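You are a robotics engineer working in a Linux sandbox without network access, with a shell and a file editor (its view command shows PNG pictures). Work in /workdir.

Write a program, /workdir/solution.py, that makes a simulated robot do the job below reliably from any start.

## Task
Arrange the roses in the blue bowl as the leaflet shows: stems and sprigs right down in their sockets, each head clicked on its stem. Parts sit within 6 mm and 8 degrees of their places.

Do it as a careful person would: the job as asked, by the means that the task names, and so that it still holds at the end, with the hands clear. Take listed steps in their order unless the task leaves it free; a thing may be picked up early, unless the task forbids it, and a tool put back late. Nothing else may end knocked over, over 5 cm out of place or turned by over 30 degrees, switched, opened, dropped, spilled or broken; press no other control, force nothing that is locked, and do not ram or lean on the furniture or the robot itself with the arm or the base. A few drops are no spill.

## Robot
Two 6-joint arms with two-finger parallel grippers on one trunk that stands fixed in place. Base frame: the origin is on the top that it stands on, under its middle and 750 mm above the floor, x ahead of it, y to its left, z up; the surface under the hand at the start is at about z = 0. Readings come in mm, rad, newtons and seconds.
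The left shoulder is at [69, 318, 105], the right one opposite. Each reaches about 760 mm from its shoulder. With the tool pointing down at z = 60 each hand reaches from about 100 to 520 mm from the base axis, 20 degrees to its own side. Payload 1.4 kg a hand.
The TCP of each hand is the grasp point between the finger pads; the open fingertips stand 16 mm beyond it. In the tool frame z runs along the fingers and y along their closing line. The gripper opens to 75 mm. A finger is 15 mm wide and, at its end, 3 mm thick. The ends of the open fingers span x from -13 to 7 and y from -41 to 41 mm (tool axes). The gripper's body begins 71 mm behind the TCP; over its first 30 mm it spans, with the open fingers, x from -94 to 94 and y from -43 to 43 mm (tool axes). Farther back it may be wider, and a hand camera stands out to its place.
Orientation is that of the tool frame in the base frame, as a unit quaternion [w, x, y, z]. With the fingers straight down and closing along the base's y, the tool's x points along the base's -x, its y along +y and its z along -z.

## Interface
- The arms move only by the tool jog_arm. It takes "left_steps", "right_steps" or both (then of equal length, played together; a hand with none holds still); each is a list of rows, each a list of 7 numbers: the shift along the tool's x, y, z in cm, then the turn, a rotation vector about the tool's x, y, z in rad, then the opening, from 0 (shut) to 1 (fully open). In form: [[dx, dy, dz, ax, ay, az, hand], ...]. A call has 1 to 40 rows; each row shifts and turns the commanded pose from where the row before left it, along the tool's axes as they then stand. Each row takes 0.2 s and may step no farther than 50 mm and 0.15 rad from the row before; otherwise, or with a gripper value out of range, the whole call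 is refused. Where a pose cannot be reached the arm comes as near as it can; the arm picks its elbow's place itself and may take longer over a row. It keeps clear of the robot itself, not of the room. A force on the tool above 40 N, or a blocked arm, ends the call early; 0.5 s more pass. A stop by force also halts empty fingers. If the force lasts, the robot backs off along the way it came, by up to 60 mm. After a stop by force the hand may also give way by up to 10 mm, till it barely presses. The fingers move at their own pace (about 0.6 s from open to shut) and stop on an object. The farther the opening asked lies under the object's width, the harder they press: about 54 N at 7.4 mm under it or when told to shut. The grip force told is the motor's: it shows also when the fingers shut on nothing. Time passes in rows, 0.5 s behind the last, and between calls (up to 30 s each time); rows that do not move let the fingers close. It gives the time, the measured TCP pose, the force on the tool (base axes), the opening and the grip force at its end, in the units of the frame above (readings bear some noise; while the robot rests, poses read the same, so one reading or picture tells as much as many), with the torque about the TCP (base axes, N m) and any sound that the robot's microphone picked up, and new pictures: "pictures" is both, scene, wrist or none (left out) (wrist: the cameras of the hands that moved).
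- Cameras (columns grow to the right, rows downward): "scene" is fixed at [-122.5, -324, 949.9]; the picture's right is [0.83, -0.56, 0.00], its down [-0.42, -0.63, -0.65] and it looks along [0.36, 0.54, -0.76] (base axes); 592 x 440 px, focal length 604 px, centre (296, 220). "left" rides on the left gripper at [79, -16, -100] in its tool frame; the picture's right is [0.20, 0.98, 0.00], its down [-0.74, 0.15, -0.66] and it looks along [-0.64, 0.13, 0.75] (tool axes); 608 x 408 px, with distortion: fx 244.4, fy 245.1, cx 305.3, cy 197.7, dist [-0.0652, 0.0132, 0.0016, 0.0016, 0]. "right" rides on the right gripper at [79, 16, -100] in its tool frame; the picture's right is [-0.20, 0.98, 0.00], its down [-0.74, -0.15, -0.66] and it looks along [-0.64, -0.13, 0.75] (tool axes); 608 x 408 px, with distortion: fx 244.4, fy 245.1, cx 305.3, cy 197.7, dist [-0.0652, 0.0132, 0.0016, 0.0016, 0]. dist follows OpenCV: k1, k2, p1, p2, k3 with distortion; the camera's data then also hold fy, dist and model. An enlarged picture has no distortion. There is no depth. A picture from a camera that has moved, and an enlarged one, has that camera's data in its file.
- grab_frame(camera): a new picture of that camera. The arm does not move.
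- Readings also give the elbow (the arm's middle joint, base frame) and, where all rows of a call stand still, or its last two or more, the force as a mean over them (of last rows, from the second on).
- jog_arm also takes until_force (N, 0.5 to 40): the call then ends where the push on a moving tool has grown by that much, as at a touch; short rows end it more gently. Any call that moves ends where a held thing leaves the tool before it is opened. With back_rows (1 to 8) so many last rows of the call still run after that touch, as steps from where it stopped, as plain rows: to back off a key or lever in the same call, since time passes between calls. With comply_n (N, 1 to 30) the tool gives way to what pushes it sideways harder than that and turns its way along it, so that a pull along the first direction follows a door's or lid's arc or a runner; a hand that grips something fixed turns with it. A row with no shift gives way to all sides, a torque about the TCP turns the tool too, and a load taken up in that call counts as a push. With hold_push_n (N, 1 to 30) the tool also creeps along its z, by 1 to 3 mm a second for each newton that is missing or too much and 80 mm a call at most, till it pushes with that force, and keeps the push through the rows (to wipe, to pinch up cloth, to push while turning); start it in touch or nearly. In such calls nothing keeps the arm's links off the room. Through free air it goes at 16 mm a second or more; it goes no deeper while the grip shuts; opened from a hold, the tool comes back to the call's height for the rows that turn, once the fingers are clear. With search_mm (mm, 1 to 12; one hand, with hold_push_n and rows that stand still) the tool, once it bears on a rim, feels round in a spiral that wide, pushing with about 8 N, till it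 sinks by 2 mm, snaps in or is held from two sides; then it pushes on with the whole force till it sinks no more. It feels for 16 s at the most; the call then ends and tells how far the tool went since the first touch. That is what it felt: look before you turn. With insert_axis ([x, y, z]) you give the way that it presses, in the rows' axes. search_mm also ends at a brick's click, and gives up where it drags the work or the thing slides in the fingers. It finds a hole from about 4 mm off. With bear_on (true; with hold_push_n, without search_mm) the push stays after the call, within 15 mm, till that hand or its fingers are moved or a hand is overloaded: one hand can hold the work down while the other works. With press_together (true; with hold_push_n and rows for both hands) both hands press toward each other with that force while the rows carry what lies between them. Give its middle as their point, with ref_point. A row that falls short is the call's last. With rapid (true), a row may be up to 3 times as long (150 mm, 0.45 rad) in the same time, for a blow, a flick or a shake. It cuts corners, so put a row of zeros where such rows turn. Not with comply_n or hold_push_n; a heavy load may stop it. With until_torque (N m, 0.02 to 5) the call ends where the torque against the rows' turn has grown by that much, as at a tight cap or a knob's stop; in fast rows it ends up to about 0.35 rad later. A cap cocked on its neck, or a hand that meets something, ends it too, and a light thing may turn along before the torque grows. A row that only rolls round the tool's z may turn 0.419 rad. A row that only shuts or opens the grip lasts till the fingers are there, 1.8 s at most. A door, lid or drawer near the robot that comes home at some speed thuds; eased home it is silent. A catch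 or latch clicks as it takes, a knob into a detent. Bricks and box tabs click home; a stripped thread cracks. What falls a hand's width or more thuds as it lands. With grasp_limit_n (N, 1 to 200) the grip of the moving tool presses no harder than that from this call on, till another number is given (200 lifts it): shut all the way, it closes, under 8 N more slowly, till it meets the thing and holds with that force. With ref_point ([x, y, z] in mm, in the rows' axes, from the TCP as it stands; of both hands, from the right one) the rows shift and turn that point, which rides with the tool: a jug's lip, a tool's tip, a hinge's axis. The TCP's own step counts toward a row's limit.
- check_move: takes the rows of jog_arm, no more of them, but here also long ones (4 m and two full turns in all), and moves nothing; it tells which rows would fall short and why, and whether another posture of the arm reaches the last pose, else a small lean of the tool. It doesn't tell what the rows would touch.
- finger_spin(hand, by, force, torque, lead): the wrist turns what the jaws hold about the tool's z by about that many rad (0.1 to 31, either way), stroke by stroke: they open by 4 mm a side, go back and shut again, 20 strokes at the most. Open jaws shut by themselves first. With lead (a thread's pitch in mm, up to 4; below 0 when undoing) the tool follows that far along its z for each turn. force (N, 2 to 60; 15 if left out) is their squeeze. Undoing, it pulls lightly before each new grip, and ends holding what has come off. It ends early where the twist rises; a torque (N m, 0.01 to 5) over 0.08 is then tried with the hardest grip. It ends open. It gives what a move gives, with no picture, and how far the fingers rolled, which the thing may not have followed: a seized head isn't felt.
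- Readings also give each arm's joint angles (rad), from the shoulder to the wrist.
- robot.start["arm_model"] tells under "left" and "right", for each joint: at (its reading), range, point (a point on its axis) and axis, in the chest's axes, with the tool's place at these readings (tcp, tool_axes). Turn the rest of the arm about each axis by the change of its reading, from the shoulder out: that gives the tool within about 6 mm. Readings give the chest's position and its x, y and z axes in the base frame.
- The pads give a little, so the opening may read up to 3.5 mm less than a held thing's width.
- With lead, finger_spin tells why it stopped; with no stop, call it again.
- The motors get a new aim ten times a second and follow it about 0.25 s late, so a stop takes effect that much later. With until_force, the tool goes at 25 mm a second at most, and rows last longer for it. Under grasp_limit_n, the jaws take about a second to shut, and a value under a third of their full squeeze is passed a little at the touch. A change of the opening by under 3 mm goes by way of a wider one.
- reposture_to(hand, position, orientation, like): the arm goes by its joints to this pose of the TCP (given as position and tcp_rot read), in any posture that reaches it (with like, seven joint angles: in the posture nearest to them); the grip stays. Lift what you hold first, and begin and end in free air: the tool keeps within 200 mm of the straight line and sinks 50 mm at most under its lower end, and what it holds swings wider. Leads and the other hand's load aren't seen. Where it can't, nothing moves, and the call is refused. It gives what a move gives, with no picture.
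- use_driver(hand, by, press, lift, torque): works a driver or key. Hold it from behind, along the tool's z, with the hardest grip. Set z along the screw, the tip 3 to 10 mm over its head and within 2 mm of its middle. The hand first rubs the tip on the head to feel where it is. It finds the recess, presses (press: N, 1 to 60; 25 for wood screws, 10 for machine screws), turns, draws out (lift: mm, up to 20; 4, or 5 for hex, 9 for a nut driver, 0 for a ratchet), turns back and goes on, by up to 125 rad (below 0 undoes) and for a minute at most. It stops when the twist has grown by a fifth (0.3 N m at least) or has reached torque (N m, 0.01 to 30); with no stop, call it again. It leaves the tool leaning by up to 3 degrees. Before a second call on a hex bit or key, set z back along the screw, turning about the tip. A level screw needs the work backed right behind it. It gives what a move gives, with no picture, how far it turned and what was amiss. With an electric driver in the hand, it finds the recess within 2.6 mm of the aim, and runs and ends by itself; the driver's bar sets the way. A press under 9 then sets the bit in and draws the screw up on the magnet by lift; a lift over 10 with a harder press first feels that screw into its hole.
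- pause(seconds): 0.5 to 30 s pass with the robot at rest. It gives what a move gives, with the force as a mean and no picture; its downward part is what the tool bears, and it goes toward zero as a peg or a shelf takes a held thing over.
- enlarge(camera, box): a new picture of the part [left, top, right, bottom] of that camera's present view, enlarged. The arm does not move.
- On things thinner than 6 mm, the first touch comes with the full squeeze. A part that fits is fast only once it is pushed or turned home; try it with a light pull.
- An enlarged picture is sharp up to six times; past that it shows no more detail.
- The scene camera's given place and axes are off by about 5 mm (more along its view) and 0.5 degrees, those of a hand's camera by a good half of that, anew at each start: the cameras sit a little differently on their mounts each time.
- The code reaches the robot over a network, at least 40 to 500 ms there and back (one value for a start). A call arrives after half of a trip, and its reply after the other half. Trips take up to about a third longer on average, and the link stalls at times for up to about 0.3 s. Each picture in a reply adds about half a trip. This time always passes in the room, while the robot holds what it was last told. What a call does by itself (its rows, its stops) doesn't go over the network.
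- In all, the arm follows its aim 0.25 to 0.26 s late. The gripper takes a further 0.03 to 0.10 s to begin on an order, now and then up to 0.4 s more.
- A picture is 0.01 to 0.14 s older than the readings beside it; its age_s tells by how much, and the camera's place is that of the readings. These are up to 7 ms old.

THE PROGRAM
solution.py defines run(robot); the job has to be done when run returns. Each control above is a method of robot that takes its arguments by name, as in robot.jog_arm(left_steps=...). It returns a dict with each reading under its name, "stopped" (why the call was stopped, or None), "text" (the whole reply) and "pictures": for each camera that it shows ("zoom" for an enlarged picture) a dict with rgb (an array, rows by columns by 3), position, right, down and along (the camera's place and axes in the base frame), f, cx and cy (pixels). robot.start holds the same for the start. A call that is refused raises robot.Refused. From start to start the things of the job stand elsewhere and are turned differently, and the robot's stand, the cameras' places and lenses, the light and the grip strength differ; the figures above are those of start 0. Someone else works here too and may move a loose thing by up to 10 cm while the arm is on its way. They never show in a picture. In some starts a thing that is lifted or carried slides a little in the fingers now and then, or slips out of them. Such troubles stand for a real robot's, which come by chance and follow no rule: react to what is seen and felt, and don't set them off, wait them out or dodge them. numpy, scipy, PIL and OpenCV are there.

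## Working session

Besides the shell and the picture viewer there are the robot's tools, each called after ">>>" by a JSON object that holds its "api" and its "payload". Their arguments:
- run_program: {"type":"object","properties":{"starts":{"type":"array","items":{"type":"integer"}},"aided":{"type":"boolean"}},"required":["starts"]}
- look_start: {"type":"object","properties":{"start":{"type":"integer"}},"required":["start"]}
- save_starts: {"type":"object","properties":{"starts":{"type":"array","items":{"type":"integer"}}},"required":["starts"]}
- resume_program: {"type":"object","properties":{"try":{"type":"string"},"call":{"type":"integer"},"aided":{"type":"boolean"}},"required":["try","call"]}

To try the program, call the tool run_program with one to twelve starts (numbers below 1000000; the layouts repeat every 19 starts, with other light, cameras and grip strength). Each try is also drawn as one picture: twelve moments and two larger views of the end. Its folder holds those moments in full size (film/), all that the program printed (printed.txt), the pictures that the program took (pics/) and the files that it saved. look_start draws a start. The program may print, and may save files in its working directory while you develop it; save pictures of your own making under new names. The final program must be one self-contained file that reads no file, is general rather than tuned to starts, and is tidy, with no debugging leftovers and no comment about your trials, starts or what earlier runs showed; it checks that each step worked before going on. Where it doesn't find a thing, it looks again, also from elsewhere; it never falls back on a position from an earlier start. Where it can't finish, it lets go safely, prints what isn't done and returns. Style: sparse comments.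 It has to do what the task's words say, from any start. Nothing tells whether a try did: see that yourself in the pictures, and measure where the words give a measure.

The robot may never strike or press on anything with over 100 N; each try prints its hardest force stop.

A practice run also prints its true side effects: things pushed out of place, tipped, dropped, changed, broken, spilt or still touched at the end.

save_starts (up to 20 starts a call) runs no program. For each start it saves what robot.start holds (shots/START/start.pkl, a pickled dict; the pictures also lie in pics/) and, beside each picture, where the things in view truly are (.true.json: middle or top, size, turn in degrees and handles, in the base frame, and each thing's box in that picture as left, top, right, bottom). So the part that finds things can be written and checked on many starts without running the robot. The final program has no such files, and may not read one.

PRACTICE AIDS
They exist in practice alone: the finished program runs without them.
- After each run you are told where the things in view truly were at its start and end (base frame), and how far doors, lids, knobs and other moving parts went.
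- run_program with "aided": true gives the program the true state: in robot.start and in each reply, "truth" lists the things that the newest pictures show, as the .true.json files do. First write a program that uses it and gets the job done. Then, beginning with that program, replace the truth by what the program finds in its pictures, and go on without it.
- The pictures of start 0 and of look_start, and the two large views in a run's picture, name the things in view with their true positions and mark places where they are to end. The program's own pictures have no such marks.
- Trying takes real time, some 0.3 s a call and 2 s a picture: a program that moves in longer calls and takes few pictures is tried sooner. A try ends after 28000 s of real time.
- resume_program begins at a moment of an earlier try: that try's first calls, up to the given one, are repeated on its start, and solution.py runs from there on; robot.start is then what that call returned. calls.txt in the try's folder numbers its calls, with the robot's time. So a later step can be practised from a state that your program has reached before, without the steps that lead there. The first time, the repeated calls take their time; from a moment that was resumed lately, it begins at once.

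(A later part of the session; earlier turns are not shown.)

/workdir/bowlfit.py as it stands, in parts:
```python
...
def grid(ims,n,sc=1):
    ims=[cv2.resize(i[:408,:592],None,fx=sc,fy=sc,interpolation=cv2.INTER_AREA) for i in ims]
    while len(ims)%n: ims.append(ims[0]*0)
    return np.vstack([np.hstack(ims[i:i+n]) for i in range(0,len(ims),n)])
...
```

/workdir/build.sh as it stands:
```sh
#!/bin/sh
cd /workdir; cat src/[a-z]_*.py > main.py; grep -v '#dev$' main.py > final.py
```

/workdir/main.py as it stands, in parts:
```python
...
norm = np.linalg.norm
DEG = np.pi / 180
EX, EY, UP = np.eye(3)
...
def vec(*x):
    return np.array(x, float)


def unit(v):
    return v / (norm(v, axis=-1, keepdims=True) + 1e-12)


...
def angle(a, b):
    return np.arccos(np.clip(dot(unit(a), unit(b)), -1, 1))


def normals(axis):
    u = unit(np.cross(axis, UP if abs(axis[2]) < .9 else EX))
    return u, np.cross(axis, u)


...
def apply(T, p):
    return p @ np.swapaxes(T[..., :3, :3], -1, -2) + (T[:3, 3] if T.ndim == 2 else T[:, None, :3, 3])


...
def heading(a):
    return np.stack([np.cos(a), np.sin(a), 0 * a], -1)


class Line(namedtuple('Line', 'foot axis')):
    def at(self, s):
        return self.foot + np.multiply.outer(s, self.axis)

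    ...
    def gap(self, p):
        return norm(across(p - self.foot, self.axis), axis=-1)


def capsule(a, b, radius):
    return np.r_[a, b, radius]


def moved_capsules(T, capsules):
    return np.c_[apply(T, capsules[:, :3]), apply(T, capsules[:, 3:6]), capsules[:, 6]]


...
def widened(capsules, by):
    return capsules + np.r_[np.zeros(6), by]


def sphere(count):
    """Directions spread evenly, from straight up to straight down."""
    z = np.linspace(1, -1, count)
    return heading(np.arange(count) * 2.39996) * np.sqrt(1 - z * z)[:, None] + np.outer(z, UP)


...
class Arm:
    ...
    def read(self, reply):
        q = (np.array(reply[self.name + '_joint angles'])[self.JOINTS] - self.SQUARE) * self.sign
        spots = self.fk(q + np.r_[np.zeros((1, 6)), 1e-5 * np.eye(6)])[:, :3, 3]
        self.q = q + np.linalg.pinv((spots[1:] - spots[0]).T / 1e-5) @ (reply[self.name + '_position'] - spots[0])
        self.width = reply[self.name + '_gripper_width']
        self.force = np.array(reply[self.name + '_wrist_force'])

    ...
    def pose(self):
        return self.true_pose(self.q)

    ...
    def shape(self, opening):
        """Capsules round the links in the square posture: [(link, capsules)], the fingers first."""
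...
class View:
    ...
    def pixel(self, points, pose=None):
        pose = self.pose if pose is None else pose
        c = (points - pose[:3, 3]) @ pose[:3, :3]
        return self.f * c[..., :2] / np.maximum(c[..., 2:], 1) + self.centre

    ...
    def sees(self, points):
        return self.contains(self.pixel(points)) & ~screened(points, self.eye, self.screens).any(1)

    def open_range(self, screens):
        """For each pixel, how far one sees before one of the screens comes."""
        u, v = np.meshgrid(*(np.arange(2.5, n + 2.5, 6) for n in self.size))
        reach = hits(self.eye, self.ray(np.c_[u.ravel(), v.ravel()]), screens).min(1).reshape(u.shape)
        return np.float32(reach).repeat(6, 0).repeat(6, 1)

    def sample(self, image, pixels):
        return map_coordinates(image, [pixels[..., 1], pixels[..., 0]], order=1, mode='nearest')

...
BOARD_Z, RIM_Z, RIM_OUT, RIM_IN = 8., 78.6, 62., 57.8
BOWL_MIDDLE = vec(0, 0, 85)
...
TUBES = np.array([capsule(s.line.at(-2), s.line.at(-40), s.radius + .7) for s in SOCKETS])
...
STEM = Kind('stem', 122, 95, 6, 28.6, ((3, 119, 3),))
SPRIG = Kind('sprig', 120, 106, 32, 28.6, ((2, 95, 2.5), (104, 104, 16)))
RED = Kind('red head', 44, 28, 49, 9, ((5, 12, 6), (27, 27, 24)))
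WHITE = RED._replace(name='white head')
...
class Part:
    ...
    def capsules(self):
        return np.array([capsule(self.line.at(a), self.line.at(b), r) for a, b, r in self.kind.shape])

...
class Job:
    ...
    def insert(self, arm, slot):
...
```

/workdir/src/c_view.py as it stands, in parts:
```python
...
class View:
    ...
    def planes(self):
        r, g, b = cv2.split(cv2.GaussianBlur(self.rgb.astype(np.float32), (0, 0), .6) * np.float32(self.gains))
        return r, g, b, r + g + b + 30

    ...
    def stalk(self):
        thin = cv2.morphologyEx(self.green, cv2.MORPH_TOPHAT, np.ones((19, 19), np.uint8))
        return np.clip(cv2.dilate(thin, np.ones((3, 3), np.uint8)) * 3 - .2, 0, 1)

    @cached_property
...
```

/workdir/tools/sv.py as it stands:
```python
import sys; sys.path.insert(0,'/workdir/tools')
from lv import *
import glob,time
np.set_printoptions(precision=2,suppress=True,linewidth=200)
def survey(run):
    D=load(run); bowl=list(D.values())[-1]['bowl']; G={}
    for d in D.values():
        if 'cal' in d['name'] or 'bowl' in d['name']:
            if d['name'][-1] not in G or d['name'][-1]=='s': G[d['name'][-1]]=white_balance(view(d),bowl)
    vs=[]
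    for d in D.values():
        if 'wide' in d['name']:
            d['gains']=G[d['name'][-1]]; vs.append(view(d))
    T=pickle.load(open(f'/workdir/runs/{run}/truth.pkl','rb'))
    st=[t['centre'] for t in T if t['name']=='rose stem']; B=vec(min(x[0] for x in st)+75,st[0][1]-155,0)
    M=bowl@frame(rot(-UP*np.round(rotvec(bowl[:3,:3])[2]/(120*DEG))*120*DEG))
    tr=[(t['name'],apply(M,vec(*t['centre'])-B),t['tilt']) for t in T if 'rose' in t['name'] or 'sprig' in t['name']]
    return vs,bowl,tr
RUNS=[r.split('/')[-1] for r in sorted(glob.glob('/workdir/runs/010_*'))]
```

View /tmp/a.png

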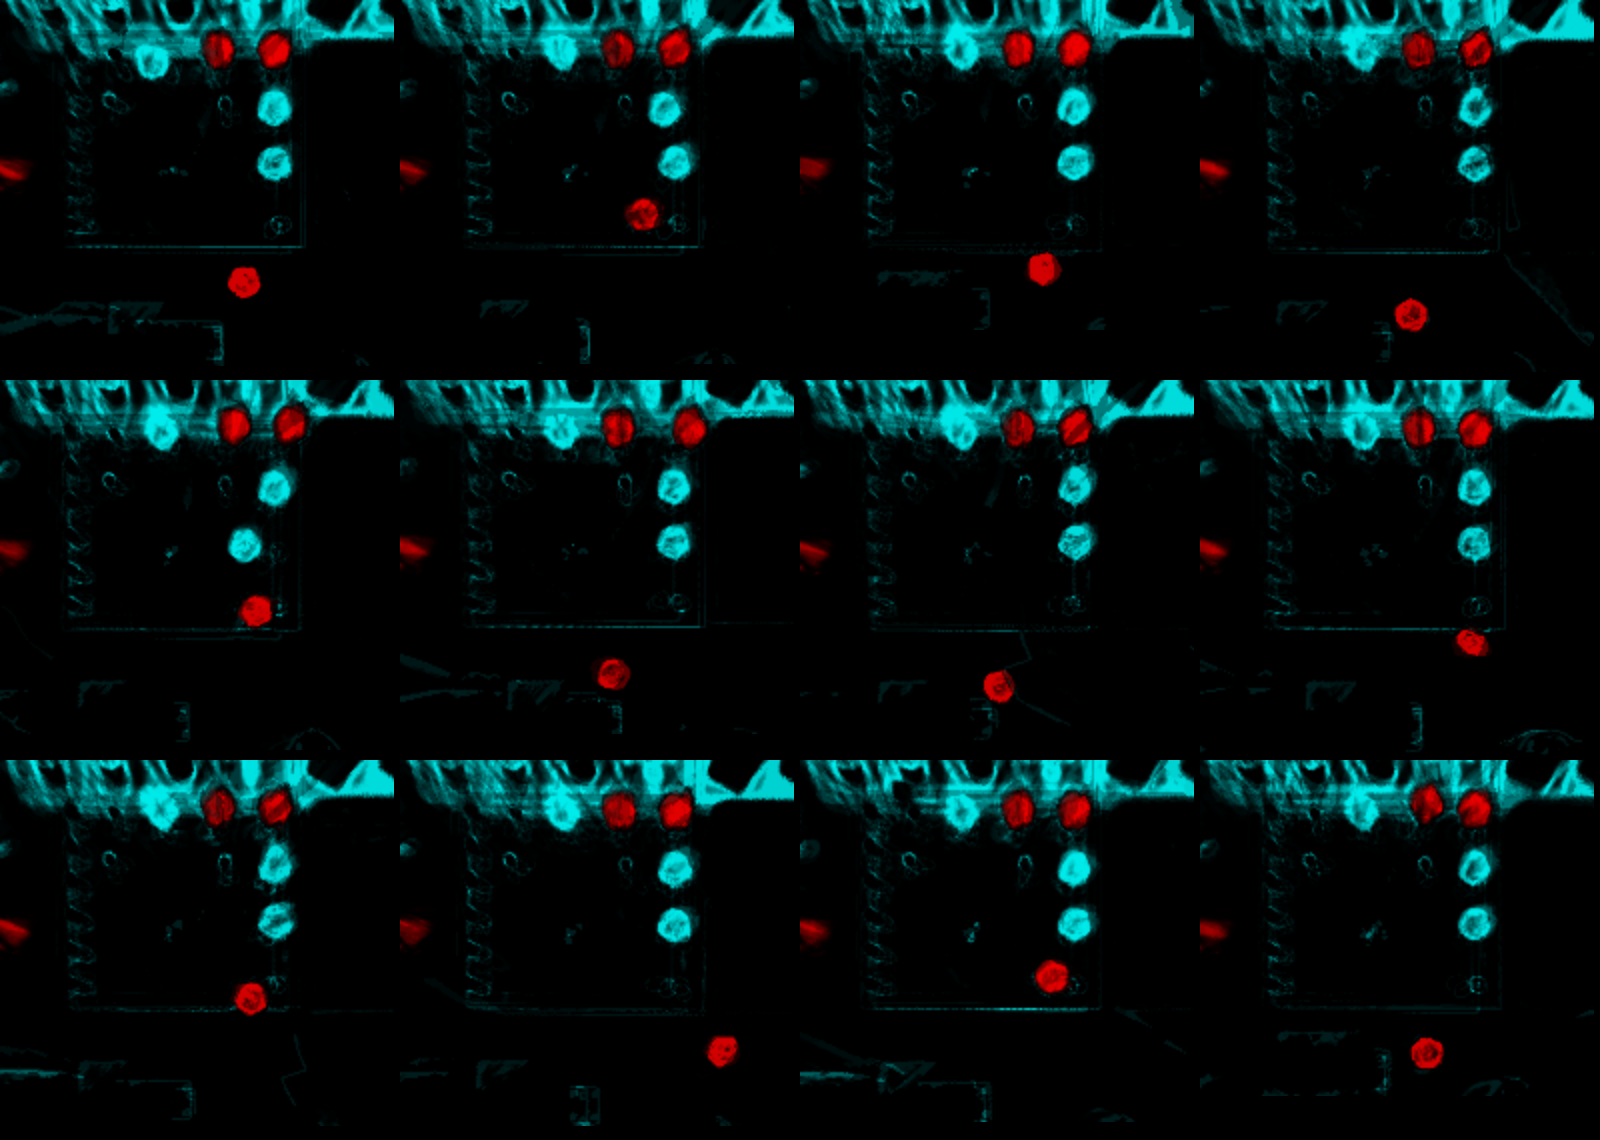

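```bash
cd /workdir; cat > src/e_find.py <<'EOF'


# ---------------------------------------------------------------- finding parts

PETALS = np.array([(12, 6), (17, 13), (26, 24), (33, 21), (38, 16), (43, 9)], float)
HEAD_COLOURS = {RED: 'crimson', WHITE: 'pale'}


def best_line(score, line, pivot, spread, tilt):
    """The line near this one with the highest score(points at the pivot, axes), by a random search that narrows."""
    random = np.random.default_rng(0)
    middles, axes = line.at(pivot)[None], line.axis[None]
    for width in .65 ** np.arange(7):
        parents = random.integers(len(middles), size=300)
        middles = np.r_[middles, middles[parents] + random.normal(0, width, (300, 3)) * spread]
        axes = np.r_[axes, unit(axes[parents] + random.normal(0, width, (300, 3)) * tilt)]
        scores = score(middles, axes)
        keep = np.argsort(-scores)[:20]
        middles, axes = middles[keep], axes[keep]
    return scores.max(), Line(middles[0] - pivot * axes[0], axes[0])


def match_head(views, part, spread, tilt):
    """The line near the part's on which a head's outline and neck best match the views, with a score up to 1."""
    s, r = PETALS.T - [[part.kind.grip], [0]]
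    sights = [unit(part.spot - view.eye) for view in views]
    rings = [heading(np.arange(20) * np.pi / 10)[:, :2] @ normals(sight) for sight in sights]
    seen = [view.sees(part.spot + 23 * ring) for view, ring in zip(views, rings)]

    def score(middles, axes):
        total = np.zeros(len(axes))
        for view, sight, ring, shown in zip(views, sights, rings, seen):
            if shown.sum() > 4:
                out, image = ring[shown], getattr(view, HEAD_COLOURS[part.kind])
                a = (axes @ out.T)[..., None]
                k = np.argmax(s * a + r * np.sqrt(1 - a * a), -1)[..., None]
                rim = middles[:, None] + s[k] * axes[:, None] + r[k] * unit(out - a * axes[:, None])
                total += sum(-np.sign(d) * view.sample(image, view.pixel(rim + d * out)).sum(1) for d in (-4.5, -1.5, 1.5, 4.5)) / 2
                bare = np.clip((axes @ sight + .6) * 5, 0, 1) * shown.mean()
                total += 4 * bare * (view.sample(view.green, view.pixel(middles - (part.kind.grip - 6) * axes)) - .25)
        return total / max(np.sum(seen), 12)

    return best_line(score, part.line, part.kind.grip, spread, tilt)


class Survey:
    """Views that vote on what is at a point. Pixels that a known thing explains do not count."""

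    def __init__(self, views, solids, known, low, high):
        self.views = views
        self.ranges = [view.open_range(np.concatenate([view.screens, solids])) for view in views]
        self.grid = np.stack(np.meshgrid(*(np.arange(a, b, 3, np.float32) for a, b in zip(low, high)), indexing='ij'), -1)
        self.explain(known)

    def explain(self, capsules):
        for view, reach in zip(self.views, self.ranges):
            reach[np.isfinite(view.open_range(widened(capsules, 3)))] = 0

    def poll(self, points, colour):
        flat = np.float32(points).reshape(-1, 3)
        votes, count = np.zeros((2, len(flat)), np.float32)
        for view, reach in zip(self.views, self.ranges):
            c = (flat - np.float32(view.eye)) @ np.float32(view.pose[:3, :3])
            u, v = np.rint(c[:, :2] * (view.f / np.maximum(c[:, 2:], 1)) + np.float32(view.centre)).astype(np.int32).T
            k = np.flatnonzero((u >= 0) & (v >= 0) & (u < view.size[0]) & (v < view.size[1]))
            k = k[np.einsum('ij,ij->i', c[k], c[k]) < reach[v[k], u[k]] ** 2]
            votes[k] += getattr(view, colour)[v[k], u[k]]
            count[k] += 1
        return (votes / np.maximum(count + .3, 3)).reshape(points.shape[:-1])

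    def heads(self, kind, most):
        plane = self.grid[:, :, 0] * [1, 1, 0] + 32 * UP
        votes = self.poll(plane, HEAD_COLOURS[kind]) ** 2
        blobs = cv2.GaussianBlur(votes, (0, 0), 4) - .7 * cv2.GaussianBlur(votes, (0, 0), 10)
        peaks = (blobs == maximum_filter(blobs, 15)) & (blobs > .1)
        found = []
        for spot in plane[peaks][np.argsort(-blobs[peaks])[:most + 2]]:
            part = Part(kind, Line(spot - kind.grip * UP, UP))
            standing, line = match_head(self.views, part, vec(5, 5, 3), 0)
            lying, other = match_head(self.views, Part(kind, line), 4, 1.5)
            LOG('head', kind.name, spot, standing, line.foot, lying, other.axis)  #dev
            found.append((lying, other) if lying > standing + .05 and other.axis[2] < .8 else (standing, line))
        return [Part(kind, line) for score, line in sorted(found, key=lambda f: -f[0])[:most] if score > .25]

    def rods(self, most):
        points, found = self.grid.reshape(-1, 3), []
        votes, alive = np.zeros(len(points), np.float32), np.arange(len(points))
        directions, steps = sphere(700)[:350], np.arange(-32, 33, 4.)
        for _ in range(most + 4):
            votes[alive] = self.poll(points[alive], 'stalk')
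            alive = alive[votes[alive] > .3]
            volume = votes.reshape(self.grid.shape[:3])
            seeds = alive[votes[alive] > .55]
            if len(found) == most or not len(seeds):
                break
            seeds = points[seeds[::len(seeds) // 400 + 1]]
            index = (seeds[:, None, None] + directions[:, None] * steps[:, None] - points[0]) / 3
            runs = map_coordinates(volume, np.moveaxis(index, -1, 0), order=0).mean(2)
            i, j = np.unravel_index(runs.argmax(), runs.shape)
            if runs[i, j] < .5:
                break
            score, part = self.rod_along(Line(seeds[i], directions[j]))
            LOG('rod', runs[i, j], score, part.kind.name, part.line.foot, part.line.axis)  #dev
            if score > .4:
                found.append(part)
                self.explain(part.capsules())
            else:
                gone = Line(seeds[i], directions[j]).gap(points[alive]) < 9
                votes[alive[gone]], alive = 0, alive[~gone]
        return found

    def rod_along(self, line):
        """The stem or sprig that best matches the votes along a line, with a score up to 1."""
        def votes(middles, axes, steps):
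            return self.poll(middles[:, None] + axes[:, None] * steps[:, None], 'stalk').mean(1)

        _, line = best_line(lambda m, a: votes(m, a, np.arange(-40, 41, 5.)), line, 0, 2, .08)
        t = np.arange(-260, 261, 2.)
        ring = heading(np.arange(8) * np.pi / 4)[:, :2] @ normals(line.axis)
        core, skin = self.poll(line.at(t), 'stalk'), self.poll(line.at(t)[:, None] + 9 * ring, 'stalk').mean(1)
        tries = []
        for way in (1, -1):
            for foot in np.arange(-130, 131, 2.):
                s = (t - foot) * way

                def mean(values, a, b):
                    return values[(s >= a) & (s <= b)].mean()

                ends = .25 * (mean(core, 2, 20) + mean(core, 104, 120) - mean(core, -20, -4) - mean(core, 126, 142))
                bloom = mean(skin, 94, 112) - mean(skin, 30, 70) - .2
                for kind, sign in ((STEM, -1), (SPRIG, 1)):
                    score = .6 * mean(core, 24, 84) + .8 * ends + .3 * sign * bloom - .4 * mean(skin, 30, 70)
                    tries.append((score + .1 * way * line.axis[2], Part(kind, Line(line.at(foot), way * line.axis))))
        score, part = max(tries, key=lambda t: t[0])
        if part.upright:
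            _, line = best_line(lambda m, a: votes(m, a, np.arange(-40, 31, 4.)), Line(part.line.at(70) * [1, 1, 0] + BOARD_Z * UP, UP), 65, vec(2, 2, 0), 0)
            part.line = line
        return score, part


# ---------------------------------------------------------------- measuring parts

EOF
git init -q 2>/dev/null; sed -n '/^def fit_rod/,$p' main.py | sed '/^# -.* the job/,$d' | sed -e :a -e '/^\n*$/{$d;N;ba' -e '}' >> src/e_find.py; ./build.sh
cat > /tmp/e5.py <<'EOF'
import sys; sys.path.insert(0,'/workdir/tools')
from sv import *
if len(sys.argv)>1: main.LOG=lambda *a:print('   ',*['%.2f'%x if isinstance(x,(float,np.floating)) else x for x in a])
def solids(bowl):
    ring = apply(bowl, heading(np.arange(13) * np.pi / 6) * 48 + 66 * UP); m=apply(bowl,BOWL_MIDDLE)
    return np.array([capsule(a, b, 15) for a, b in zip(ring, ring[1:])] + [capsule(m - 60 * UP, m - 58 * UP, 54)])
for run in (['010_start'+a for a in sys.argv[1:]] or RUNS):
    vs,bowl,tr=survey(run); t=time.time(); m=bowl[:3,3]
    S=Survey(vs,solids(bowl),moved_capsules(bowl,TUBES),(30,m[1]-330,2),(m[0]+220,m[1]+260,140))
    parts=S.rods(9); t1=time.time(); parts+=S.heads(RED,3)+S.heads(WHITE,3)
    out=[]
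    for n,c,tilt in tr:
        k={'rose stem':STEM,'green sprig':SPRIG,'red rose head':RED,'white rose head':WHITE}[n]
        p=min((p for p in parts if p.kind is k),key=lambda p:norm(p.line.at(k.length/2)-c),default=None)
        out.append('%s:'%k.name[:2]+('none' if p is None else '%.1f'%norm((p.line.at(k.length/2)-c)[:2])+('' if tilt<10 and p.upright else '(%d/%d)'%(tilt,angle(p.line.axis,UP)/DEG))))
    print(run,'%.1f %.1f'%(t1-t,time.time()-t1),len(parts),*out)
EOF
python /tmp/e5.py 8 4
```

```text
    rod 0.95 0.84 stem [393.98 358.85   8.  ] [0. 0. 1.]
    rod 0.93 0.84 stem [341.09 358.03   8.  ] [0. 0. 1.]
    rod 0.93 0.82 stem [445.22 359.49   8.  ] [0. 0. 1.]
    rod 0.88 0.80 stem [238.06 360.62   8.  ] [0. 0. 1.]
    rod 0.85 0.81 stem [289.87 359.19   8.  ] [0. 0. 1.]
    rod 0.84 0.79 stem [498.86 359.08   8.  ] [0. 0. 1.]
    rod 0.88 0.75 stem [423.42 296.72   8.  ] [0. 0. 1.]
    rod 0.81 0.60 stem [559.12 339.17  -7.86] [-0.63 -0.5   0.6 ]
    rod 0.77 0.62 sprig [459.36 247.37  15.04] [0.75 0.66 0.03]
    head red head [246.    82.78  32.  ] 0.80 [245.04  84.87   9.92] 0.80 [-0.1  -0.07  0.99]
    head red head [495.    46.78  32.  ] 0.56 [489.66  50.66   9.72] 0.57 [-0.01 -0.01  1.  ]
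    head red head [495.   130.78  32.  ] 0.60 [490.19 134.46   9.21] 0.62 [ 0.06 -0.02  1.  ]
    head red head [318.   448.78  32.  ] 0.28 [324.3  460.03  -7.07] 0.32 [0.85 0.34 0.4 ]
    head white head [411.    49.78  32.  ] 0.62 [404.09  51.17  10.35] 0.63 [-0.21  0.06  0.98]
    head white head [324.    49.78  32.  ] 0.63 [322.62  50.45  10.03] 0.65 [-0.22 -0.06  0.97]
    head white head [ 531.   -127.22   32.  ] 0.16 [ 550.43 -113.09   -2.74] 0.28 [-0.01  0.11  0.99]
    head white head [531.    82.78  32.  ] 0.21 [538.73  90.89  -4.43] 0.21 [-0.12  0.1   0.99]
    head white head [492.   214.78  32.  ] 0.34 [491.33 217.07   6.79] 0.40 [-0.76 -0.46  0.47]
010_start8 6.2 2.9 15 st:3.6 st:2.4 sp:2.5(84/88) st:1.2 st:2.3 sp:83.7(2/88) st:2.0 st:3.1 sp:186.4(2/88) re:0.3 wh:1.7 re:0.7 wh:3.2 re:0.5 wh:1.1(0/62)
    rod 0.93 0.83 stem [363.04 418.67   8.  ] [0. 0. 1.]
    rod 0.92 0.87 stem [417.9  420.96   8.  ] [0. 0. 1.]
    rod 0.86 0.78 stem [467.9  417.04   8.  ] [0. 0. 1.]
    rod 0.87 0.79 stem [439.57 183.     8.  ] [0. 0. 1.]
    rod 0.85 0.79 stem [311.99 420.08   8.  ] [0. 0. 1.]
    rod 0.86 0.79 stem [523.23 420.26   8.  ] [0. 0. 1.]
    rod 0.83 0.59 stem [511.   -73.31  -5.  ] [-0.63  0.75  0.19]
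    rod 0.85 0.75 stem [514.59 348.07   8.  ] [0. 0. 1.]
    rod 0.83 0.78 stem [446.12 356.05   8.  ] [0. 0. 1.]
    head red head [519.   105.94  32.  ] 0.72 [512.52 109.28   7.88] 0.72 [0. 0. 1.]
    head red head [198.   114.94  32.  ] 0.57 [204.58 116.43  -5.17] 0.92 [-0.95  0.28  0.11]
    head red head [519.   189.94  32.  ] 0.66 [511.37 192.45   9.65] 0.67 [0.04 0.02 1.  ]
    head red head [339.   519.94  32.  ] 0.27 [330.54 520.08   3.87] 0.33 [ 0.36 -0.4   0.84]
    head white head [552.   -68.06  32.  ] 0.15 [555.49 -71.06  -9.27] 0.25 [ 0.59 -0.08  0.8 ]
    head white head [432.   105.94  32.  ] 0.68 [426.96 109.62  10.78] 0.70 [-0.18 -0.05  0.98]
    head white head [348.   105.94  32.  ] 0.66 [343.95 110.15   9.58] 0.71 [-0.07 -0.07  1.  ]
    head white head [552.   147.94  32.  ] 0.21 [551.1  138.64   9.21] 0.26 [-0.51  0.75  0.42]
    head white head [552.   279.94  32.  ] 0.16 [551.52 264.02  -5.15] 0.26 [-0.28  0.65  0.71]
010_start4 5.1 2.5 15 st:53.6 st:3.4 sp:none st:1.9 st:5.5 sp:none st:1.6 st:6.3 sp:none re:0.1(58/83) wh:1.2 re:1.4 wh:1.2 re:0.3 wh:150.1(0/65)
```

```bash
cd /workdir; cat > /tmp/e6.py <<'EOF'
exec(open('/tmp/e5.py').read().split('for run in')[0])
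def bush(v):
    r,g,b,t=(cv2.GaussianBlur(p,(0,0),1.5) for p in v.planes)
    return np.clip(np.minimum((g-np.maximum(r,b))/t/.015,v.grain/.1),0,1)
for run in RUNS[::3]:
    vs,bowl,tr=survey(run); m=bowl[:3,3]
    for v in vs: v.bush=bush(v)
    S=Survey(vs,solids(bowl),moved_capsules(bowl,TUBES),(30,m[1]-330,2),(m[0]+220,m[1]+260,140))
    for n,c,tilt in tr[:9]:
        if tilt<10 and ('sprig' in n or c[0]>m[0]+100):
            line=Line(c*[1,1,0]+8*UP,UP); t=np.arange(60,140,8.); ring = heading(np.arange(8) * np.pi / 4)
            print(run,n[:7],*[''.join('%3d'%(x*99) for x in S.poll(line.at(t)[:,None]+r*ring,k).mean(1))+' |' for r,k in ((0,'stalk'),(10,'stalk'),(10,'bush'),(10,'grain'))])
EOF
python /tmp/e6.py
```

```text
010_start1 green s  61 57 58 74 74 51 21  4  0  0 |  17 15 15 23 33 25 10  3  0  0 |  26 25 28 32 40 44 39 23  6  2 |  11 11 12 16 21 19 14 10  8 11 |
010_start1 green s  90 80 70 86 95 51 10  4  7  1 |  22 23 26 42 48 34 13 10 21 20 |  15 19 18 33 46 60 54 36 25 22 |   8 10 13 17 22 22 16 11 11 11 |
010_start1 rose st  78 71 82 83 87 89 85 70 29 14 |  27 23 23 23 27 27 23 17 10  3 |  27 25 22 22 23 22 18 18 15 10 |  13 13 12 11 11 11 11 10  9  8 |
010_start1 rose st  94 74 74 93 95 95 94 53  0  0 |  34 23 29 30 30 25 27  9  2  0 |  35 34 36 37 27 22 18  8  1  2 |  14 13 12 12 14 15 15 10  6  7 |
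010_start1 green s  88 89 87 88 81 22 40 23  3  0 |  18 20 21 23 36 35 16 10  1  2 |  13 14 15 20 32 57 54 34 12  5 |  10 11 13 17 21 22 17 14 10 10 |
010_start14 green s  74 78 79 92 94 59 24 11  0  0 |  26 24 21 32 51 42 23  8  0  0 |  30 28 25 30 50 49 44 25  4  0 |  14 14 15 21 29 28 21 12  7 11 |
010_start14 green s  92 94 84 75 94 53 17 13  0  0 |  21 20 23 42 47 42 22 10 14 13 |  12 15 19 30 37 41 34 25 18 11 |  13 13 15 20 27 29 23 15 12 13 |
010_start14 rose st  93 70 83 74 79 87 85 74 29 15 |  31 27 24 25 24 26 25 17  7  4 |  28 25 23 23 24 24 17 16 10  7 |  15 15 14 13 13 13 13 11  8  7 |
010_start14 rose st  83 72 71 78 92 81 81 66  7  0 |  34 27 26 29 30 24 22 15  4  1 |  32 28 28 30 26 16 14 10  3  4 |  18 16 16 17 16 17 16 13 10  8 |
010_start14 green s  84 94 89 94 94 34 40 19  0  0 |  21 17 19 24 39 51 26 14  2  1 |  15 10 12 16 29 54 42 25  7  1 |  12 13 15 20 27 30 24 17 10  9 |
010_start3 green s  79 77 78 81 94 55 40 11  4  3 |  19 23 21 30 58 42 23  4  1  0 |  28 30 28 34 50 59 56 30  7  1 |  13 14 14 19 27 25 18 10  7  9 |
010_start3 green s  95 95 92 87 94 76 39  8  0  0 |  20 25 27 40 52 51 26 11 15 15 |  11 15 17 30 46 66 61 38 19 16 |  11 12 14 17 24 26 21 14 12 12 |
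010_start3 rose st  94 77 95 87 91 93 95 75 20 21 |  33 31 32 28 30 28 25 21 10  5 |  32 31 34 31 30 25 18 14  9  9 |  14 14 14 14 13 13 12 10  7  6 |
010_start3 rose st  85 81 81 93 93 93 93 94  3  1 |  40 32 32 30 34 26 26 18  5  1 |  32 35 35 31 26 19 19 13  2  3 |  15 15 15 16 16 16 15 11  6  6 |
010_start3 green s  88 84 81 81 81 44 49 21  0  0 |  17 14 18 19 35 47 26 17  1  0 |  11  8 12 15 27 56 46 30  6  0 |  10 10 12 16 22 25 21 16  9  9 |
010_start7 green s  90 95 95 95 86 72 29 16  0  0 |  27 27 26 37 57 47 29  7  0  1 |  33 36 33 38 51 61 61 34  8  4 |  17 17 20 26 33 33 26 16  9 11 |
010_start7 green s  95 95 85 78 76 68 34  9  0  0 |  25 26 28 38 55 55 33 18 15 15 |  17 22 20 32 44 69 64 43 19 14 |  13 14 16 19 28 36 31 21 15 16 |
010_start7 rose st  95 94 95 84 94 94 94 94 33  5 |  35 39 36 33 36 34 35 29 15 10 |  33 33 37 33 30 33 26 28 19 14 |  17 18 17 16 15 14 14 14 10  8 |
010_start7 rose st  72 76 84 95 95 94 94 92 19  0 |  34 35 36 40 35 30 27 20  6  0 |  33 40 41 50 38 26 23 16  3  2 |  18 19 18 20 20 18 17 14 10 10 |
010_start7 green s  95 95 95 95 82 62 47 21  2  0 |  22 22 23 33 41 51 28 16  1  0 |  15 12 16 21 43 64 58 38 10  3 |  12 12 13 20 28 34 28 20 13 11 |
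```

```bash
cd /workdir; cat > /tmp/e7.py <<'EOF'
exec(open('/tmp/e5.py').read().split('for run in')[0])
for run in RUNS[::3]:
    vs,bowl,tr=survey(run); m=bowl[:3,3]
    col={'st':[],'sp':[],'tray':[]}
    for v in vs:
        def add(k,pts,best=False):
            px=v.pixel(pts)[v.sees(pts)]
            if len(px):
                c=np.stack([v.sample(p,px) for p in v.planes[:3]],1); col[k].append(c[np.argmax(v.sample(v.green,px))] if best else np.median(c,0))
        for n,c,tilt in tr[:9]:
            if tilt<10: add('st' if 'stem' in n else 'sp',c+np.mgrid[-4:5,-4:5,0:1].reshape(3,-1).T,True)
        add('tray',m+np.mgrid[0:150:10,-330:-260:10,3:4].reshape(3,-1).T)
    print(run,*[(k,np.median(c,0).round(),np.percentile([(x[2]-x[0])/(x[1]-min(x[0],x[2])) for x in c],[10,50,90])) for k,c in col.items()])
EOF
python /tmp/e7.py
```

```text
010_start1 ('st', array([48., 67., 37.], dtype=float32), array([-0.66, -0.31, -0.1 ])) ('sp', array([60., 78., 57.], dtype=float32), array([-0.48, -0.22,  0.22])) ('tray', array([64., 94., 92.], dtype=float32), array([0.92, 0.93, 0.95]))
010_start14 ('st', array([37., 61., 32.], dtype=float32), array([-0.71, -0.28, -0.03])) ('sp', array([42., 57., 40.], dtype=float32), array([-0.51, -0.05,  0.31])) ('tray', array([65., 90., 89.], dtype=float32), array([0.95, 0.97, 1.  ]))
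010_start3 ('st', array([32., 50., 28.], dtype=float32), array([-0.69, -0.28,  0.01])) ('sp', array([40., 56., 39.], dtype=float32), array([-0.49, -0.01,  0.31])) ('tray', array([57., 86., 86.], dtype=float32), array([0.95, 0.99, 1.  ]))
010_start7 ('st', array([37., 54., 30.], dtype=float32), array([-0.45, -0.15,  0.03])) ('sp', array([40., 58., 39.], dtype=float32), array([-0.43, -0.01,  0.09])) ('tray', array([60., 88., 87.], dtype=float32), array([0.96, 1.  , 1.01]))
```

```bash
cd /workdir; python - <<'EOF'
p='src/c_view.py'; s=open(p).read()
s=s.replace('''        thin = cv2.morphologyEx(self.green, cv2.MORPH_TOPHAT, np.ones((19, 19), np.uint8))
        return np.clip(cv2.dilate(thin, np.ones((3, 3), np.uint8)) * 3 - .2, 0, 1)
''','''        valley = cv2.morphologyEx(self.light, cv2.MORPH_BLACKHAT, np.ones((19, 19), np.uint8))
        return np.clip(cv2.dilate(np.minimum(self.green, valley), np.ones((3, 3), np.uint8)) * 3 - .2, 0, 1)

    @cached_property
    def bloom(self):
        r, g, b, total = (cv2.GaussianBlur(plane, (0, 0), 1.5) for plane in self.planes)
        return np.clip(np.minimum((g - np.maximum(r, b)) / total / .012, self.grain / .1 - .5), 0, 1)
''')
open(p,'w').write(s)
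p='src/e_find.py'; s=open(p).read()
i=s.index('    def rod_along'); j=s.index('# ---------------------------------------------------------------- measuring')
s=s[:i]+'''    def rod_along(self, line):
        """The stem or sprig that best matches the votes along a line, with a score up to 1."""
        def votes(middles, axes):
            return self.poll(middles[:, None] + axes[:, None] * np.arange(-35, 36, 5.)[:, None], 'stalk').mean(1)

        _, line = best_line(votes, line, 0, 2, .08)
        feet = [(foot, way) for foot in np.arange(-130, 131, 2.) for way in (1, -1)]
        if line.axis[2] > .96:
            foot = line.at((73 - line.foot[2]) / line.axis[2]) - (73 - BOARD_Z) * UP
            line, feet = best_line(votes, Line(foot, UP), 65, vec(2, 2, 0), 0)[1], [(0, 1)]
        t = np.arange(-280, 281, 2.)
        ring = line.at(t)[:, None] + 10 * heading(np.arange(8) * np.pi / 4)[:, :2] @ normals(line.axis)
        core, skin, bloom = self.poll(line.at(t), 'stalk'), self.poll(ring, 'stalk').mean(1), self.poll(ring, 'bloom').mean(1)
        tries = []
        for foot, way in feet:
            def mean(values, a, b):
                return values[abs((t - foot) * way - (a + b) / 2) <= (b - a) / 2].mean()

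            score = mean(core, 24, 84) - mean(skin, 30, 70) + .25 * (mean(core, 2, 20) - mean(core, -20, -4) - mean(core, 126, 142))
            score += min(0, line.at(vec(foot, foot + 120 * way))[:, 2].min() + 3) / 30
            bushy = mean(bloom, 96, 116) - mean(bloom, 30, 70)
            found = Line(line.at(foot), way * line.axis)
            tries += [(score + .3 * mean(core, 102, 120) - .3 * bushy, Part(STEM, found)), (score + .1 + .5 * bushy, Part(SPRIG, found))]
        return max(tries, key=lambda t: t[0])


'''+s[j:]
open(p,'w').write(s)
EOF
./build.sh; python /tmp/e5.py
```

```text
010_start1 7.0 2.6 15 st:2.0 st:2.7 sp:70.4 st:1.1 st:2.0 sp:0.8 st:0.7 st:2.9 sp:1.2 re:1.5 wh:0.2 re:1.0 wh:1.0 re:0.6 wh:1.3
010_start11 5.5 2.6 15 st:1.2 st:1.3 sp:66.6 st:1.0 st:2.1 sp:2.7 st:1.0 st:3.4 sp:0.8 re:0.2 wh:2.3 re:0.5 wh:2.1 re:0.5 wh:1.5
010_start13 5.1 3.0 15 st:0.9 st:4.0 sp:2.7 st:1.8 st:0.6 sp:2.1 st:2.8 st:1.8 sp:2.5 re:1.6 wh:1.5 re:0.5 wh:2.0 re:1.4 wh:185.3
010_start14 5.3 2.4 15 st:5.6 st:1.8 sp:0.8 st:2.0 st:2.7 sp:0.8 st:3.4 st:4.8 sp:1.3 re:1.2 wh:81.7 re:2.3 wh:1.3 re:0.5 wh:48.3(0/46)
010_start16 4.9 2.5 15 st:4.2 st:1.3 sp:0.9 st:1.7 st:2.5 sp:0.8 st:1.9 st:2.3 sp:0.7 re:0.2 wh:2.6 re:0.8 wh:3.1 re:2.2 wh:2.6
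010_start2 4.6 2.5 15 st:0.9 st:2.0 sp:3.0 st:2.1 st:3.9 sp:1.2 st:2.6 sp:0.6 re:5.2 wh:0.9 re:0.4 wh:2.1 re:1.3 wh:186.2
010_start3 5.5 2.1 15 st:2.6 st:2.9 sp:1.2 st:1.5 st:2.9 sp:1.1 st:1.2 st:2.4 sp:1.7 re:1.9 wh:1.8 re:2.8 wh:1.7 re:0.8 wh:187.3
010_start4 5.3 2.5 15 st:53.5 st:2.0 sp:4.1 st:1.2 st:4.4 sp:2.7 st:0.7 st:3.5 sp:1.1 re:0.1(58/83) wh:1.2 re:1.4 wh:1.2 re:0.5 wh:150.1(0/65)
010_start5 5.0 2.3 15 st:1.3 st:1.3 sp:0.8 st:2.4 st:1.4 sp:1.5 st:2.4 st:3.2 sp:1.8 re:0.6 wh:2.6 re:2.9 wh:2.6 re:1.3 wh:187.5
010_start7 5.5 2.4 15 st:4.1 st:1.1 sp:1.0 st:2.0 st:1.5 sp:1.9 st:1.4 st:3.7 sp:1.2 re:1.7 wh:1.0 re:0.5 wh:2.1 re:0.5 wh:185.9
010_start8 5.5 2.9 15 st:1.9 st:1.5 sp:3.1(84/76) st:1.9 st:2.5 sp:2.7 st:2.8 st:2.6 sp:0.9 re:0.3 wh:1.7 re:0.8 wh:3.2 re:0.5 wh:1.1(0/62)
010_start9 4.9 2.8 15 st:6.2 st:4.5 sp:1.5 st:1.3 st:2.4 sp:0.3 st:2.2 st:3.7 sp:2.0 re:0.6 wh:0.7 re:0.1 wh:2.2 re:1.0 wh:186.5
```

```bash
cd /workdir; grep -E "plan|held|align|push|seated|neck|top" runs/008_start6/out.txt | cut -c1-170 | awk 'NR<=22 || /./ && NR>95' | head -80
```

```text
[29 49s cpu6] plan stem [253.85 414.96   8.  ] 11.70 ('left', 0, 44)
[39 68s cpu7] held [ 1.2   1.3  -2.64] [-0.69  0.01 -0.73]
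[39 68s cpu7] align [-4.55  0.8   0.97] slant 0.9 height 20.0
[43 74s cpu7] held [ 1.61  1.54 -3.68] [-0.68  0.01 -0.73]
[43 74s cpu7] align [-0.04  0.39  0.01] slant 0.0 height 7.4
[44 77s cpu7] push 9 reached 3.2 [ 0.16  0.2  -0.03] [-0.4  1.3  5.4] 4.90 []
[45 80s cpu7] push 34.60 reached 4.7 [12.04 -8.87 -2.57] [-0.5  1.1 14.2] 4.90 []
[50 85s cpu8] top [(78, np.float64(0.29)), (111, np.float64(0.12)), (78, np.float64(4.61)), (111, np.float64(7.93))]
[50 85s cpu8] seated [ 7.7  -4.74 -2.19]
[50 85s cpu8] plan stem [305.85 414.77   8.  ] 14.84 ('left', 2, 36)
[60 107s cpu9] held [ 4.93  0.56 -4.7 ] [-0.57  0.02 -0.82]
[60 107s cpu9] align [-3.01  4.8   0.56] slant 1.3 height 21.4
[65 115s cpu9] held [ 5.2   0.25 -2.27] [-0.58  0.01 -0.82]
[65 115s cpu9] align [-0.51 -0.08 -0.07] slant 1.0 height 4.7
[66 118s cpu9] push 9 reached 5.5 [-0.87 -0.23 -0.13] [-1.  -0.7  3.6] 4.90 []
[67 120s cpu9] push 34.60 reached 19.5 [  7.53 -11.29  -1.27] [-2.2 -1.1  6.5] 4.90 []
[72 125s cpu9] top [(78, np.float64(2.39)), (111, np.float64(3.42)), (122, np.float64(0.42)), (78, np.float64(-1.97)), (111, np.float64(-2.69))]
[72 125s cpu9] seated [-3.66 -1.6   0.2 ]
[72 125s cpu9] plan stem [201.85 415.16   8.  ] 14.84 ('left', 1, 36)
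[82 150s cpu10] held [-1.78  0.5  -3.37] [-0.58  0.   -0.82]
[82 150s cpu10] align [ 0.93 -1.36  0.35] slant 1.6 height 28.1
[87 158s cpu10] held [-1.97  0.32 -3.29] [-0.58  0.   -0.81]
[265 516s cpu24] neck [(4, np.float64(-0.09)), (0, np.float64(-0.95)), (4, np.float64(-0.15)), (0, np.float64(0.25))]
[265 516s cpu24] held [-1.77 -0.66 -1.7 ] [-0.7   0.   -0.71]
[265 516s cpu24] align [-0.02  0.86 -0.19] slant 0.6 height 7.0
[266 519s cpu24] push 6 reached 5.7 [-0.3  -0.99  0.17] [0.5 1.6 1.7] 46.30 []
[267 521s cpu24] push 12 reached 8.2 [1.41 0.35 0.1 ] [ 1.  -0.2  3.4] 46.30 []
[268 522s cpu24] push 18 reached 9.7 [ 1.55 -0.55  0.31] [-2.1  2.9  5.8] 46.30 ['heard: snap', 'heard']
[269 524s cpu24] push 24 reached 10.3 [ 4.58 -1.62  0.93] [-2.8  1.8  8.3] 46.30 []
[270 526s cpu24] push 30 reached 10.8 [ 8.68 -3.7   1.89] [-4.   1.6  8.9] 46.30 []
[275 531s cpu24] plan red head [79.65 93.61  0.  ] 3.70 ('left', 0, 44)
    self.place(plan)
    self.pick(plan)
```

```bash
cd /workdir; python tools/lv.py 4 .75 008_start6 $(ls runs/008_start6/v | grep -E "aim|pre" | cut -c1-3 | tail -22 | head -12) 008_start0 $(ls runs/008_start0/v | grep -E "aim|pre" | cut -c1-3 | tail -3)
```

```text
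(no output)
```

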